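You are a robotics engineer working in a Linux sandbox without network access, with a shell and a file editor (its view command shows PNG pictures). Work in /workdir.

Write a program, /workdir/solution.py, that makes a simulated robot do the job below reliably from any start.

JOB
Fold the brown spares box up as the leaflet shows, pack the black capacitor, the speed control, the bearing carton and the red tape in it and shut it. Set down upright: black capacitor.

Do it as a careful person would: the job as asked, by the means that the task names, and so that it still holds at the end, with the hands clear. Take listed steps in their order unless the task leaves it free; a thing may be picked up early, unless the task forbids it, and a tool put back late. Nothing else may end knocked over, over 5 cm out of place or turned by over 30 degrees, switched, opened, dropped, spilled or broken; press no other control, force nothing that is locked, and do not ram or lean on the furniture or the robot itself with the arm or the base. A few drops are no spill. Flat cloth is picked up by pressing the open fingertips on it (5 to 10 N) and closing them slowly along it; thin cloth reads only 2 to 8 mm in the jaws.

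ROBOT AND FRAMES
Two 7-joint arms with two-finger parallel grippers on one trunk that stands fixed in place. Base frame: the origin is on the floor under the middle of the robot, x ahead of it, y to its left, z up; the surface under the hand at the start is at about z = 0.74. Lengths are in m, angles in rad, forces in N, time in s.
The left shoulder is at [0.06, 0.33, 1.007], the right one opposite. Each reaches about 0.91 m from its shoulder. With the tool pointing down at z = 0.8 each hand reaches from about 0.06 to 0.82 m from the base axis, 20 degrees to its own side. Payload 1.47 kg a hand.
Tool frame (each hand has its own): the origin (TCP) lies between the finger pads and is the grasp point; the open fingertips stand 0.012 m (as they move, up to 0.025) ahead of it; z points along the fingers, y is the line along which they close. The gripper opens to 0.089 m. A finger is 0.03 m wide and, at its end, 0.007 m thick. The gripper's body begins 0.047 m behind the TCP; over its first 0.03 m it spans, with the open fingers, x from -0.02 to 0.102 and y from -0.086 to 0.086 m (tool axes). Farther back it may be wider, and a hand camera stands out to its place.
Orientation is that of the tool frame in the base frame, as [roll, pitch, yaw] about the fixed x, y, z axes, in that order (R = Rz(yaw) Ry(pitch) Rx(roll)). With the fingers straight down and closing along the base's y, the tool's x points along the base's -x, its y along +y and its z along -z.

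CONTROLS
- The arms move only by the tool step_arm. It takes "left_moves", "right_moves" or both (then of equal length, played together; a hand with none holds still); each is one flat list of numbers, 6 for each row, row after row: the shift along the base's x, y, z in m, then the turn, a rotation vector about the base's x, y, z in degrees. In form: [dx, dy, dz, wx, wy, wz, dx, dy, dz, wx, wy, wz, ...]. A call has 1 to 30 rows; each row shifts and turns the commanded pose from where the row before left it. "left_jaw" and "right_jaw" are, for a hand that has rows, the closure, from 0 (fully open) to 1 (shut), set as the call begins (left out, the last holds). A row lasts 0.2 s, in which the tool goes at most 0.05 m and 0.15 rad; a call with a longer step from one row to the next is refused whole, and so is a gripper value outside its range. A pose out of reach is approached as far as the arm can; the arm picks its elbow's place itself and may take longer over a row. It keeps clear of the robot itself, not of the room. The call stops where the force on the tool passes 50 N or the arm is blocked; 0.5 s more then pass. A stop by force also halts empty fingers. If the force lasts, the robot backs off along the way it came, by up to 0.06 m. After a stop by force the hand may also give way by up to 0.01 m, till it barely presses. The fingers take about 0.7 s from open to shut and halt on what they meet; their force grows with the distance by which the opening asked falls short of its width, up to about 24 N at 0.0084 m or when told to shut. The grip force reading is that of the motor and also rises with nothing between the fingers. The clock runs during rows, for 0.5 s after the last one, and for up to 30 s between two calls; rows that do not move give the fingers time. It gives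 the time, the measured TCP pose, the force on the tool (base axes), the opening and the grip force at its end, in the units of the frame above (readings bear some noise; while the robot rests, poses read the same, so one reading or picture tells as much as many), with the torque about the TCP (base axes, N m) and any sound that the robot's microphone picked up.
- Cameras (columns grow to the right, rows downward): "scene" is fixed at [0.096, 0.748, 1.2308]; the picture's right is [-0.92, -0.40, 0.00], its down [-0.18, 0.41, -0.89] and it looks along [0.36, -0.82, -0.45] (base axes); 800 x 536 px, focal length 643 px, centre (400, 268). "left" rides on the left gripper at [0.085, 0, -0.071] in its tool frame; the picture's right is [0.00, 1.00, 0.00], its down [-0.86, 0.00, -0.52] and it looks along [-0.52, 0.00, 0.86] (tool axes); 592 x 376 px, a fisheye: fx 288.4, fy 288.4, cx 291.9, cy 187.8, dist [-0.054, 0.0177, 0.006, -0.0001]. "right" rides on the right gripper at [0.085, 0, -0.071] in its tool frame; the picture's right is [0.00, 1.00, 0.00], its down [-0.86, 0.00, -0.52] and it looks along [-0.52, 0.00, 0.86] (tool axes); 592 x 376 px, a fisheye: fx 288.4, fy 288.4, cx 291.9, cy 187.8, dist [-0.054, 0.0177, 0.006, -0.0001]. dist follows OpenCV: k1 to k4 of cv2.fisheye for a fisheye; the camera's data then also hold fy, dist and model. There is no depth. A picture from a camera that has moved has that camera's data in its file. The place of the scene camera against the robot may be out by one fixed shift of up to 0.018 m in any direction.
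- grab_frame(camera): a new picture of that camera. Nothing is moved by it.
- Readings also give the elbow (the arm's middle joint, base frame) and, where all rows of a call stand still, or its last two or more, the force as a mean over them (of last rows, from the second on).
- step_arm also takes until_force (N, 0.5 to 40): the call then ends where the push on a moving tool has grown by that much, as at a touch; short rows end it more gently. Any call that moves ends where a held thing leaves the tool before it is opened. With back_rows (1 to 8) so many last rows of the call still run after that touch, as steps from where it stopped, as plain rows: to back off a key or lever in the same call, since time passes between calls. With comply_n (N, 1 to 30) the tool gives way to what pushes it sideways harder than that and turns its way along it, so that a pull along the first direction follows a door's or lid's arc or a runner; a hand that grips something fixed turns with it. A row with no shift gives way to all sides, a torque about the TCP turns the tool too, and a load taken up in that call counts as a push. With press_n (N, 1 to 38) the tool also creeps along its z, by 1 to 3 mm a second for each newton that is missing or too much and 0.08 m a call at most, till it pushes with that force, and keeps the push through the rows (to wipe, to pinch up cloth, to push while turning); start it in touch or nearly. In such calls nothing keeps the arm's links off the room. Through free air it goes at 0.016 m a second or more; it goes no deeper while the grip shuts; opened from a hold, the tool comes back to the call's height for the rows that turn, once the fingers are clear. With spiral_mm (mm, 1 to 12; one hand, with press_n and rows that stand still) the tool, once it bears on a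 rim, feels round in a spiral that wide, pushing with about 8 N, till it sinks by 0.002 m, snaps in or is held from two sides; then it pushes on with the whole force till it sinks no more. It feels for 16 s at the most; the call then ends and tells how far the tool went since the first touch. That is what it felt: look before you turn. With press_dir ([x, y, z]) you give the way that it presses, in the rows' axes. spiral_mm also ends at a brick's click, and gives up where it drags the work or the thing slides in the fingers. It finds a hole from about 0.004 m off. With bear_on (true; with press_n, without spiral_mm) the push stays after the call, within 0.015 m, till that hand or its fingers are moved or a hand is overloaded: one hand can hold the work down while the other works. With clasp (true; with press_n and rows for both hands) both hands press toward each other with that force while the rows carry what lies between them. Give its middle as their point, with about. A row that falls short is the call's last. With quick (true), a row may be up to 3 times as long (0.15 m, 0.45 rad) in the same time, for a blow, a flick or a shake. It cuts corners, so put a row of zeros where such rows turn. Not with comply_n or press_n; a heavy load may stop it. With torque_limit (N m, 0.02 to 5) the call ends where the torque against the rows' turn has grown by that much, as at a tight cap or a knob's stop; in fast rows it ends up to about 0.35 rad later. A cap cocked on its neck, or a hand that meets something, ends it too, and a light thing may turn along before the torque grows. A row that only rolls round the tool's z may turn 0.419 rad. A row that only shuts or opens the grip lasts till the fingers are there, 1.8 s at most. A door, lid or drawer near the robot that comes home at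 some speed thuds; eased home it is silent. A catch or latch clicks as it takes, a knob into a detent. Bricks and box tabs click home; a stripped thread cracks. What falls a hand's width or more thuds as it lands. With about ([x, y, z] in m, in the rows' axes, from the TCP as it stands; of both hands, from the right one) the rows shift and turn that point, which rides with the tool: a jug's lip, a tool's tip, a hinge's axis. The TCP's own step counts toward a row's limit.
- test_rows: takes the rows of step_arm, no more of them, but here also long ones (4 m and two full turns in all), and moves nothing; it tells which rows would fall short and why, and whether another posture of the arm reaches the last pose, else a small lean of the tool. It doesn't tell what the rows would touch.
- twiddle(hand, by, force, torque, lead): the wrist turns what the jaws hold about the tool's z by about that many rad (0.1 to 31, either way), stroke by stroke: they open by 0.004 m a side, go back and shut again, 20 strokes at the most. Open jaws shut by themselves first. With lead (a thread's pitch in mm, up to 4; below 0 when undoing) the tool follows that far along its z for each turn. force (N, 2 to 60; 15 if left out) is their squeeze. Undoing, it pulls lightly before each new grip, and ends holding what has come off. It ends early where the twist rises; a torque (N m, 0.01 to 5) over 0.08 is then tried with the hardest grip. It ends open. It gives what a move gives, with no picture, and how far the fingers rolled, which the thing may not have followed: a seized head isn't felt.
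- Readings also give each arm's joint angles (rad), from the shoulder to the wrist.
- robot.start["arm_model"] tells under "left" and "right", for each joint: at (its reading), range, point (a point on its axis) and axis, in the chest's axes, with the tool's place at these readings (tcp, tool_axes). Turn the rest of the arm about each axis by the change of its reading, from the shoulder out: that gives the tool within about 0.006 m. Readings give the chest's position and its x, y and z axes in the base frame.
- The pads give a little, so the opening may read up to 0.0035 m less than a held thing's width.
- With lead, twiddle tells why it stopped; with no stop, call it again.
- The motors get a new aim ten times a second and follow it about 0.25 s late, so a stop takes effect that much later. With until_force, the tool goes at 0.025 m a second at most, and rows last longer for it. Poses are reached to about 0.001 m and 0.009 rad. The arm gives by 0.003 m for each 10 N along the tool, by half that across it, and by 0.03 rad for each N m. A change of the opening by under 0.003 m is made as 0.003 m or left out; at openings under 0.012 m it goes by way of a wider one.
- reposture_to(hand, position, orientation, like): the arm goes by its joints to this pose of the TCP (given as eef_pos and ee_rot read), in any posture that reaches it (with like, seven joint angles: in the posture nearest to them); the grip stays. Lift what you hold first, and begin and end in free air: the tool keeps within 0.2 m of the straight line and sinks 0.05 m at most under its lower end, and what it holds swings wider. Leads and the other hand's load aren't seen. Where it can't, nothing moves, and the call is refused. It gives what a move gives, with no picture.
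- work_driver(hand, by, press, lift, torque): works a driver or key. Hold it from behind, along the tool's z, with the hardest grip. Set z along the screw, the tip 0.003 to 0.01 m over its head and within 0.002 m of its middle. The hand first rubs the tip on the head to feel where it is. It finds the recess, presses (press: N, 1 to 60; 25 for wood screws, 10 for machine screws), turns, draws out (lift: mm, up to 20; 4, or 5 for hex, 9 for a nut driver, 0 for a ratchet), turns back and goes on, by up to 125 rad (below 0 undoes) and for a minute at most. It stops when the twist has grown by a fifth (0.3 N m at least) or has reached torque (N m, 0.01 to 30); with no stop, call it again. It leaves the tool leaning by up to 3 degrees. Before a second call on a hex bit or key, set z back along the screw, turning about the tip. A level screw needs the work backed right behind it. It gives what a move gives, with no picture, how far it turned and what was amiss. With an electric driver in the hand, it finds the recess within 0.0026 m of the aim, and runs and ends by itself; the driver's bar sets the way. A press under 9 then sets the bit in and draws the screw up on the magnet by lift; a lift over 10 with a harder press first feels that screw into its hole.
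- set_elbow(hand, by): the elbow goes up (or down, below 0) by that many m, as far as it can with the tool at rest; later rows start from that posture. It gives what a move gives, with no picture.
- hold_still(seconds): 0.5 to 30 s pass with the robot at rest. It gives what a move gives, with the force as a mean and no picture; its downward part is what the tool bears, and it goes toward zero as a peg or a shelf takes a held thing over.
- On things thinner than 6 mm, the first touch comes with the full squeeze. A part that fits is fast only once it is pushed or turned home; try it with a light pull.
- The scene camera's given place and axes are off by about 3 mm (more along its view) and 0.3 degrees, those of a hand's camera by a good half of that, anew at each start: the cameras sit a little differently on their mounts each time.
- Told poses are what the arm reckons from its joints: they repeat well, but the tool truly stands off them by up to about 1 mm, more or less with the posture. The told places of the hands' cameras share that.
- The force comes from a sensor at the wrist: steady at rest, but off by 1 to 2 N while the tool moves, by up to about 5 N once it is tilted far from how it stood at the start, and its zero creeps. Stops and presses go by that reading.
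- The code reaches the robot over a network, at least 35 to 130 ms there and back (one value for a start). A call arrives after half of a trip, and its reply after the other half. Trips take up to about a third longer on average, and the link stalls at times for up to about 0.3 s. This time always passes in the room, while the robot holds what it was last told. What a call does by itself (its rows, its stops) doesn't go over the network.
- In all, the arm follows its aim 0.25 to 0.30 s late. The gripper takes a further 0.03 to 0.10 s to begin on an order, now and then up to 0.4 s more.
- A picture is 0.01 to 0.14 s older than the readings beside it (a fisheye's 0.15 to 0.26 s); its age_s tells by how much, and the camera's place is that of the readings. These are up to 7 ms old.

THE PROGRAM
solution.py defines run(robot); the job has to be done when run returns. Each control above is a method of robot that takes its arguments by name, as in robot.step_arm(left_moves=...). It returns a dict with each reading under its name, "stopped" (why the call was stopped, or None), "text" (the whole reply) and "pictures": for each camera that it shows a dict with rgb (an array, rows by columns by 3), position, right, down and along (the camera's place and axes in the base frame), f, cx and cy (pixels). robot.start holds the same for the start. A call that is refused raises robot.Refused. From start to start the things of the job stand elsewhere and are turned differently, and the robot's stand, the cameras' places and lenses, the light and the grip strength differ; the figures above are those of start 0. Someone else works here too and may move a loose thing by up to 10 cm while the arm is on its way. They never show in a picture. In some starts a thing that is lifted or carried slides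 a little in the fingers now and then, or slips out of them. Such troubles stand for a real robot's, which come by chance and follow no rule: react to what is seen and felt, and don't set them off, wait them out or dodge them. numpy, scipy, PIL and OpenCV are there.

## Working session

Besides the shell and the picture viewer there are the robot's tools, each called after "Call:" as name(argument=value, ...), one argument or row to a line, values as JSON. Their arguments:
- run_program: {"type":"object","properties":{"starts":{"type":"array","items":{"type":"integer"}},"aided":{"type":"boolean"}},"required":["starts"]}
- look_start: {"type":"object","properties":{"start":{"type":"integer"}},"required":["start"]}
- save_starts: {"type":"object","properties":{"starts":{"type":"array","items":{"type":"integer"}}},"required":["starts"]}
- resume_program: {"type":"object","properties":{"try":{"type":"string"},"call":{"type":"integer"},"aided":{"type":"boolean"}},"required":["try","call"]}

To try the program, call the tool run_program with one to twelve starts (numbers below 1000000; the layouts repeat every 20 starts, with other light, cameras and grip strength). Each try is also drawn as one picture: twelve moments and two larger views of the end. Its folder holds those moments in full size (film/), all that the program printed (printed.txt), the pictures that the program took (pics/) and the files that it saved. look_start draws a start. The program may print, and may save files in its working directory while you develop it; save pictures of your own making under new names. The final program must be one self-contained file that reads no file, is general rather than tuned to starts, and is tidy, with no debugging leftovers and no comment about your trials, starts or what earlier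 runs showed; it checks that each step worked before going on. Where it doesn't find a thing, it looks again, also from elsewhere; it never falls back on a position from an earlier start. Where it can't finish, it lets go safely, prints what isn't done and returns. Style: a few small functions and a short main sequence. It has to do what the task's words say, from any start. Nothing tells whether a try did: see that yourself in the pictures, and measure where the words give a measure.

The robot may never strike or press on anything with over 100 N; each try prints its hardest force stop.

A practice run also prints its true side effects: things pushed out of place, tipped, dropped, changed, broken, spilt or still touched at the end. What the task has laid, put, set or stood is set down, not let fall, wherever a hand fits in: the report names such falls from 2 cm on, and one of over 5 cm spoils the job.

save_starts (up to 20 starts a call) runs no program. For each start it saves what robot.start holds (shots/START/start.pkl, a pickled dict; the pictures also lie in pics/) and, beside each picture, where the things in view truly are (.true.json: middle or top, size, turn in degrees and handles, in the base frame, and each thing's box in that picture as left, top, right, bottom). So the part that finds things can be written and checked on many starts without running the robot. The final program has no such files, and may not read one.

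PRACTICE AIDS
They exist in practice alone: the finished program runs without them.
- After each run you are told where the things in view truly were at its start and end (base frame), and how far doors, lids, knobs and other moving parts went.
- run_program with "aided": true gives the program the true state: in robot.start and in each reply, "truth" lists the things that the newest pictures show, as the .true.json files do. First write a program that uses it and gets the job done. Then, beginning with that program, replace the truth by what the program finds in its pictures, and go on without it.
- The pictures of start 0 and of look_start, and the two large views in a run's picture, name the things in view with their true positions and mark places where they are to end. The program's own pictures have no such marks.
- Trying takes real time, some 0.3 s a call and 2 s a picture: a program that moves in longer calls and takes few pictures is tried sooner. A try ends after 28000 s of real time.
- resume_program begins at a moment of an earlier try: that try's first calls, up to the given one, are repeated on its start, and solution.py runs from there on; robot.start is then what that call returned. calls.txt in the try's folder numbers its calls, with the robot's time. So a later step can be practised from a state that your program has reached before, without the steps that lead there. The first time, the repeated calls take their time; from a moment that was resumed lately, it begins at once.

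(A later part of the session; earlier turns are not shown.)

Call:
resume_program(
  try="031_start3",
  call=104,
  aided=true,
)

```text
start 3: the program ran to its end; ended at 360 s after 42 calls; force stops 0; side effects: spares box flap is still touched; picture: runs/034_start3/film.png
truly, at the start (base frame, m): brown spares box middle [0.589, 0.152, 0.741], turned 166.0 degrees; black capacitor middle [0.624, -0.295, 0.768], turned -155.0 degrees; brown spares box inside top [0.588, 0.15, 0.743], turned 166.0 degrees; speed control middle [0.58, -0.422, 0.77], turned -166.0 degrees; bearing carton middle [0.659, -0.394, 0.764], turned -152.0 degrees; red tape middle [0.546, -0.326, 0.761], turned -160.0 degrees; brown spares box right back ear middle [0.446, 0.079, 0.741], turned to 0.0 degrees (shut 90.0, open 0.0); brown spares box right side middle [0.472, 0.182, 0.741], turned to 0.0 degrees (shut 90.0, open 0.0); brown spares box back wall middle [0.563, 0.049, 0.741], turned to -0.0 degrees (shut 90.0, open 0.0); brown spares box right lid wing middle [0.43, -0.024, 0.741], turned to 0.0 degrees (shut 90.0, open 0.0); brown spares box right front ear middle [0.498, 0.286, 0.741], turned to -0.0 degrees (shut 90.0, open 0.0); brown spares box lid middle [0.538, -0.048, 0.741], turned to 0.0 degrees (shut 90.0, open 0.0); brown spares box front wall middle [0.615, 0.254, 0.741], turned to -0.0 degrees (shut 90.0, open 0.0); brown spares box wall top middle [0.622, 0.281, 0.741], turned to -0.0 degrees (shut 90.0, open 0.0); brown spares box left back ear middle [0.68, 0.02, 0.741], turned to 0.0 degrees (shut 90.0, open 0.0); brown spares box left side middle [0.706, 0.122, 0.741], turned to 0.0 degrees (shut 90.0, open 0.0)
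truly, at the end (base frame, m): brown spares box middle [0.479, 0.146, 0.741], turned 180.0 degrees; brown spares box inside top [0.479, 0.144, 0.743], turned 180.0 degrees; speed control middle [0.58, -0.422, 0.77], turned -166.0 degrees; bearing carton middle [0.659, -0.394, 0.764], turned -152.0 degrees; brown spares box lid flap middle [0.479, 0.172, 0.913], turned to -11.8 degrees (shut 90.0, open 0.0); brown spares box lid middle [0.478, 0.107, 0.842], turned to 58.6 degrees (shut 90.0, open 0.0); brown spares box right lid wing middle [0.388, 0.122, 0.832], turned to 93.6 degrees (shut 90.0, open 0.0); brown spares box left lid wing middle [0.569, 0.122, 0.832], turned to 93.7 degrees (shut 90.0, open 0.0); brown spares box wall top middle [0.479, 0.224, 0.79], turned to 87.3 degrees (shut 90.0, open 0.0); brown spares box inner wall middle [0.479, 0.22, 0.766], turned to 91.8 degrees (shut 90.0, open 0.0); brown spares box front wall middle [0.479, 0.227, 0.766], turned to 89.4 degrees (shut 90.0, open 0.0); brown spares box left front ear middle [0.546, 0.224, 0.766], turned to 89.6 degrees (shut 90.0, open 0.0); brown spares box right side middle [0.382, 0.146, 0.766], turned to 89.7 degrees (shut 90.0, open 0.0); brown spares box left side middle [0.575, 0.145, 0.766], turned to 89.7 degrees (shut 90.0, open 0.0); brown spares box back wall middle [0.478, 0.058, 0.765], turned to 76.3 degrees (shut 90.0, open 0.0); brown spares box right back ear middle [0.409, 0.067, 0.766], turned to 88.7 degrees (shut 90.0, open 0.0)
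truly, parts that move: brown spares box right back ear turns from 90 (shut) to 0 (open) degrees: 0 at the start, 0 to 92.2 on the way, 88.7 at the end; brown spares box right side turns from 90 (shut) to 0 (open) degrees: 0 at the start, 0 to 89.8 on the way, 89.7 at the end; brown spares box back wall turns from 90 (shut) to 0 (open) degrees: -0 at the start, -0 to 90.6 on the way, 76.3 at the end; brown spares box right lid wing turns from 90 (shut) to 0 (open) degrees: 0 at the start, -0.3 to 172 on the way, 93.6 at the end; brown spares box right front ear turns from 90 (shut) to 0 (open) degrees: -0 at the start, -0 to -0 on the way, -0 at the end; brown spares box lid turns from 90 (shut) to 0 (open) degrees: 0 at the start, -2.3 to 95.1 on the way, 58.6 at the end; brown spares box front wall turns from 90 (shut) to 0 (open) degrees: -0 at the start, -0 to 90.3 on the way, 89.4 at the end; brown spares box wall top turns from 90 (shut) to 0 (open) degrees: -0 at the start, -0 to 87.3 on the way, 87.3 at the end
flap r(-0.0,272.1,19.5|1.0,3.1,2.1|g0) BW 5 FL 146 IW 98 LBE 93 LID 0 LS 89 LW 31 RBE 92 RS 89 RW 31 WT 81 box 475,158,748 179 t5
wing r(70.2,217.2,8.8|8.6,1.0,13.0|g0) FL 83 RW 172 WT 82
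wing r(-67.8,217.5,9.5|2.4,1.3,8.6|g0) LW 172 RW 95
free FW 90 LFE 90 box 475,159,741 179 t0
up r(-0.3,51.6,180.3|1.3,0.2,1.9|g0) BW 91 LID 12 LW 94 box 477,162,743 179 t1
 hold 1 [-1.3  0.4 13.5]
110 l(-0.4,-87.8,50.0|1.3,0.1,16.2|g0) r(0.1,45.2,163.7|0.4,0.4,2.2|g0) IW 94 LID 19 WT 85 box 479,161,742 179 t0
130 l(-1.1,-91.6,49.4|-3.4,-8.0,12.8|g0) r(-2.4,14.1,148.2|5.8,14.1,11.8|g0) FL 72 FW 89 IW 92 LID 34 WT 87 box 481,164,741 -180 t0
145 l(-0.0,-88.2,49.1|-0.3,-3.5,12.1|g0) r(0.8,-12.2,120.4|1.9,1.1,2.6|g0) BW 90 FL -56 FW 90 LID 55 RW 94 box 480,155,741 179 t0
155 l(0.4,-89.5,48.2|0.9,-3.1,12.9|g0) r(1.1,-23.2,101.4|2.2,0.4,2.6|g0) BW 91 FL -46 LID 65
165 l(0.4,-89.9,48.1|0.9,-3.8,13.0|g0) r(-0.5,-29.5,82.8|1.5,0.0,3.3|g0) FL -62 LID 75
175 l(0.4,-89.9,48.1|0.7,-3.7,12.8|g0) r(-0.8,-33.1,62.8|0.7,0.4,4.6|g0) FL -69 FW 89 LID 84
180 l(0.4,-89.9,48.2|0.8,-3.6,12.9|g0) r(0.2,-33.9,51.4|0.5,0.2,3.6|g0) BW 90 FL -76 LID 91
184 l(0.3,-89.9,48.2|0.3,-3.6,12.6|g0) r(0.5,-34.6,47.1|2.2,1.7,8.2|g0) BW 89 FL -78 LID 93 LS 90 RS 90
off BW 88 FL -75 LID 95
end BW 76 FL -12 LID 59 box 479,146,741 180 t0
end 
end
```

```bash
cd /workdir && ls src runs | head -80
```

```text
runs:
002_start14
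003_start3
004_start3
005_start3
006_start3
007_start3
008_start3
009_start3
010_start3
011_start3
012_start3
013_start3
014_start3
015_start3
016_start3
017_start3
018_start3
019_start3
020_start3
021_start3
022_start3
023_start3
024_start3
025_start3
026_start3
027_start3
028_start3
029_start3
030_start3
031_start3
032_start3
033_start3
034_start3

src:
base.py
dev.py
frame.py
t1.py
t2.py
t3.py
t4.py
t5.py
t6.py
t7.py
t8.py
t9.py
```

```bash
cd /workdir && cat mk.sh src/base.py src/frame.py src/dev.py
```

```text
cd /workdir; cat src/base.py src/frame.py src/dev.py $(for a in "$@"; do echo src/$a.py; done) > solution.py; python3 -m py_compile solution.py
import re
import numpy as np
import cv2
from scipy.spatial.transform import Rotation as Rot

np.set_printoptions(suppress=True, precision=1, linewidth=200)
HANDS = ("left", "right")
X, Y, Z = np.eye(3)
FLIP = np.diag([1.0, -1.0, -1.0])
SHOULDER = {"left": np.array([60.0, 330.0]), "right": np.array([60.0, -330.0])}
TIP = 24.7


def rot(axis, deg):
    a = np.asarray(axis, float)
    return Rot.from_rotvec(a / np.linalg.norm(a) * np.radians(deg)).as_matrix()


def wrap(deg):
    return (deg + 180) % 360 - 180


def heading(v):
    return np.degrees(np.arctan2(v[1], v[0]))


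def split(hand, p, R):
    """Lean (a level rotation vector) and the camera's heading, unwrapped over the wrist's range."""
    axis = np.cross(-Z, R[:, 2])
    lean = axis / (np.linalg.norm(axis) + 1e-12) * np.arccos(np.clip(-R[2, 2], -1, 1))
    out = heading(p[:2] - SHOULDER[hand])
    return lean, out + wrap(heading(Rot.from_rotvec(-lean).apply(R[:, 0])) - out)


class Bot:
    def __init__(self, robot):
        self.r = robot
        self.last = robot.start
        if "left_eef_pos" not in self.last:
            self.last = robot.hold_still(seconds=0.5)
        self.aim = {}
        self.sync()

    def pose(self, h):
        R = Rot.from_euler("xyz", self.last[h + "_ee_rot"]).as_matrix()
        return np.array(self.last[h + "_eef_pos"]) * 1e3 + R[:, 2] * TIP, R

    def force(self, h):
        return np.array(self.last[h + "_contact_force"])

    def sync(self, hands=HANDS):
        for h in hands:
            self.aim[h] = self.pose(h)

    def between(self, start, goal, step, turn):
        ends = {h: (split(h, *start[h]), split(h, *goal[h])) for h in goal}
        n = 1
        for h, ((l0, a0), (l1, a1)) in ends.items():
            angle = np.linalg.norm(l1 - l0) + np.radians(abs(a1 - a0))
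            way = np.linalg.norm(goal[h][0] - start[h][0])
            n = max(n, way / step, (way + TIP * angle) / 48, angle / turn)
        n = int(np.ceil(n - 1e-6))
        for s in np.arange(1, n + 1) / n:
            yield {h: (start[h][0] + s * (goal[h][0] - start[h][0]),
                       Rot.from_rotvec(l0 + s * (l1 - l0)).as_matrix() @ rot(Z, a0 + s * (a1 - a0)) @ FLIP)
                   for h, ((l0, a0), (l1, a1)) in ends.items()}

    def go(self, ways, step=45, turn=0.14, gap={}, **kw):
        ways = {h: w if isinstance(w, list) else [w] for h, w in ways.items()}
        poses = [{h: self.aim[h] for h in ways}]
        for i in range(max(map(len, ways.values()))):
            s = step[i] if isinstance(step, (list, tuple)) else step
            poses += self.between(poses[-1], {h: w[min(i, len(w) - 1)] for h, w in ways.items()}, s, turn)
        poses = poses[1:]
        while poses:
            part, poses = poses[:30], poses[30:]
            args = {h + "_jaw": float(np.clip(1 - g / 88.8, 0, 1)) for h, g in gap.items()}
            for h in ways:
                rows = []
                for a, c in zip([self.aim] + part, part):
                    (p0, R0), (p1, R1) = a[h], c[h]
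                    rows += [*(p1 - p0 - TIP * (R1 - R0)[:, 2]) / 1e3, *Rot.from_matrix(R1 @ R0.T).as_rotvec(degrees=True)]
                args[h + "_moves"] = [float(v) for v in rows]
            self.last = self.r.step_arm(**args, **kw)
            self.aim.update(part[-1])
            for l in self.last["text"].split("\n"):
                if not l.startswith(("clock", "left_", "right_", "chest", "left joints", "right joints", "hardest", "stops so")): print("  !", l[:170])
            slip = re.search(r"row (\d+) .*held thing left", self.last["text"])
            if slip:
                self.sync(ways)
                rest = part[int(slip[1]) - 1:]
                poses = [*self.between(self.aim, rest[0], 20, turn), *rest[1:], *poses]
                continue
            if self.last["stopped"]:
                self.sync(ways)
                if "until_force" not in kw: raise RuntimeError("stopped")
                return False
            short = [h for h in ways if h + " hand out of reach" in self.last["text"]]
            if short:
                self.sync(short)
                raise RuntimeError("short")
        return True


TABLE = 740.0
CARD = 2.6


def unit(v):
    v = np.asarray(v, float)
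    return v / np.linalg.norm(v)


def reach_of(gap):
    """How far the fingertips stand ahead of the tool's origin at this opening."""
    return np.interp(gap, [0, 21.6, 44.8, 66.7, 78, 88.8], [24.7, 25.4, 23.8, 19.7, 16.6, 12.7])


def polar(deg):
    return np.array([np.cos(np.radians(deg)), np.sin(np.radians(deg))])


class Frame:
    """Axes on the box's floor: v across it toward the robot, u toward the lid, z up."""

    def __init__(self, x, y, lid_heading):
        self.o = np.array([x, y, TABLE])
        self.heading = lid_heading
        u = np.r_[polar(lid_heading), 0]
        self.B = np.c_[np.cross(u, Z) * -np.sign(u[1]), u, Z]

    def at(self, p):
        return self.o + np.asarray(p, float) @ self.B.T

    def of(self, p):
        return (np.asarray(p) - self.o) @ self.B

    def tool(self, p, cam, lean=(0, 0), gap=0, face=(0, 0, 0)):
        """Fingertips at p, the wrist leaning by so many degrees toward v and u, the camera toward cam.
        With face, p is meant for the point that lies so far from their middle along the closing line."""
        z = -self.B @ unit([*np.tan(np.radians(lean)), 1])
        x = self.B @ np.r_[cam, 0]
        x = unit(x - Z * (x @ z) / z[2])
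        y = np.cross(z, x)
        side = np.linalg.norm(face) * np.sign(y @ self.B @ face)
        return self.at(p) - y * side - z * (reach_of(gap) - TIP), np.c_[x, y, z]


def hold_down(b, hand, pose, newtons):
    """From just above the card, press the fingertips on it, straight down."""
    b.sync([hand])
    zero = b.force(hand)
    p, R = pose
    back = unit(np.r_[SHOULDER[hand] - p[:2], 0])
    give = lambda n: n * (0.25 * back - 0.55 * Z)
    b.go({hand: [(p, R), (p + give(newtons), R)]}, step=[8, 4])
    for _ in range(3):
        f = b.force(hand) - zero
        if abs(f[2] - newtons) < 0.2 * newtons and np.hypot(*f[:2]) < 0.15 * newtons:
            break
        b.go({hand: (b.aim[hand][0] + give(newtons - f[2]) + 0.5 * np.r_[f[:2], 0], R)}, step=4)
    print(" hold", _, b.force(hand) - zero)


def swung(f, pose, point, a, toward, deg):
    """The pose, turned about a point in the sense that takes direction a toward the other one."""
    R, c = rot(np.cross(f.B @ a, f.B @ toward), deg), f.at(point)
    return c + R @ (pose[0] - c), R @ pose[1]
SHORT = {"left side": "LS", "right side": "RS", "left front ear": "LFE", "right front ear": "RFE", "left back ear": "LBE", "right back ear": "RBE",
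         "front wall": "FW", "wall top": "WT", "inner wall": "IW", "back wall": "BW", "lid": "LID", "left lid wing": "LW", "right lid wing": "RW", "lid flap": "FL"}
SEEN = {}
def tsum(r):
    out = []
    for t in r.get("truth") or []:
        n = t["name"]
        if n == "brown spares box":
            out.append("box %d,%d,%d %d t%d" % (*np.round(np.array(t["centre"]) * 1e3), t["yaw"], t.get("tilt")))
        elif n[17:] in SHORT:
            out.append("%s %d" % (SHORT[n[17:]], round(t["now"])))
    new = [o for o in sorted(out) if SEEN.get(o.split()[0]) != o]
    SEEN.update({o.split()[0]: o for o in out})
    return " ".join(new)
def tbox(r):
    T = {t["name"]: t for t in r["truth"]}
    t = T["brown spares box"]
    return np.array([t["centre"][0], t["centre"][1], 0.74]) * 1e3, rot(Z, t["yaw"])
def f1(v):
    return ",".join("%.1f" % x for x in v)
def tframe(r):
    T = {t["name"][17:]: t for t in r["truth"] if t["name"].startswith("brown spares box")}
    pts = [((0, 0), T[""]["centre"])]
    for n, q in (("left side", (-96.5, 0)), ("right side", (96.5, 0)), ("front wall", (0, -81.5)), ("back wall", (0, 81.5))):
        if n in T: pts.append((q, T[n]["pivot"]))
    a = np.array([complex(*p[0]) for p in pts]); c = np.array([complex(*p[1][:2]) for p in pts]) * 1e3
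    w = ((c - c.mean()) * np.conj(a - a.mean())).sum() + 3000 * np.exp(1j * np.radians(T[""]["yaw"]))
    w /= abs(w)
    o = c.mean() - w * a.mean()
    return Frame(o.real, o.imag, np.degrees(np.angle(w)) + 90)
def st(b, f, tag, *hands):
    print(tag, *["%s(%s|%s|g%.0f)" % (h[0], f1(f.of(b.pose(h)[0])), f1(b.force(h) @ f.B), b.last[h + "_opening"] * 1e3) for h in hands], tsum(b.last))
def snap(b, cam="scene"):
    r = b.r.grab_frame(camera=cam)
    b.last["truth"] = r.get("truth")
```

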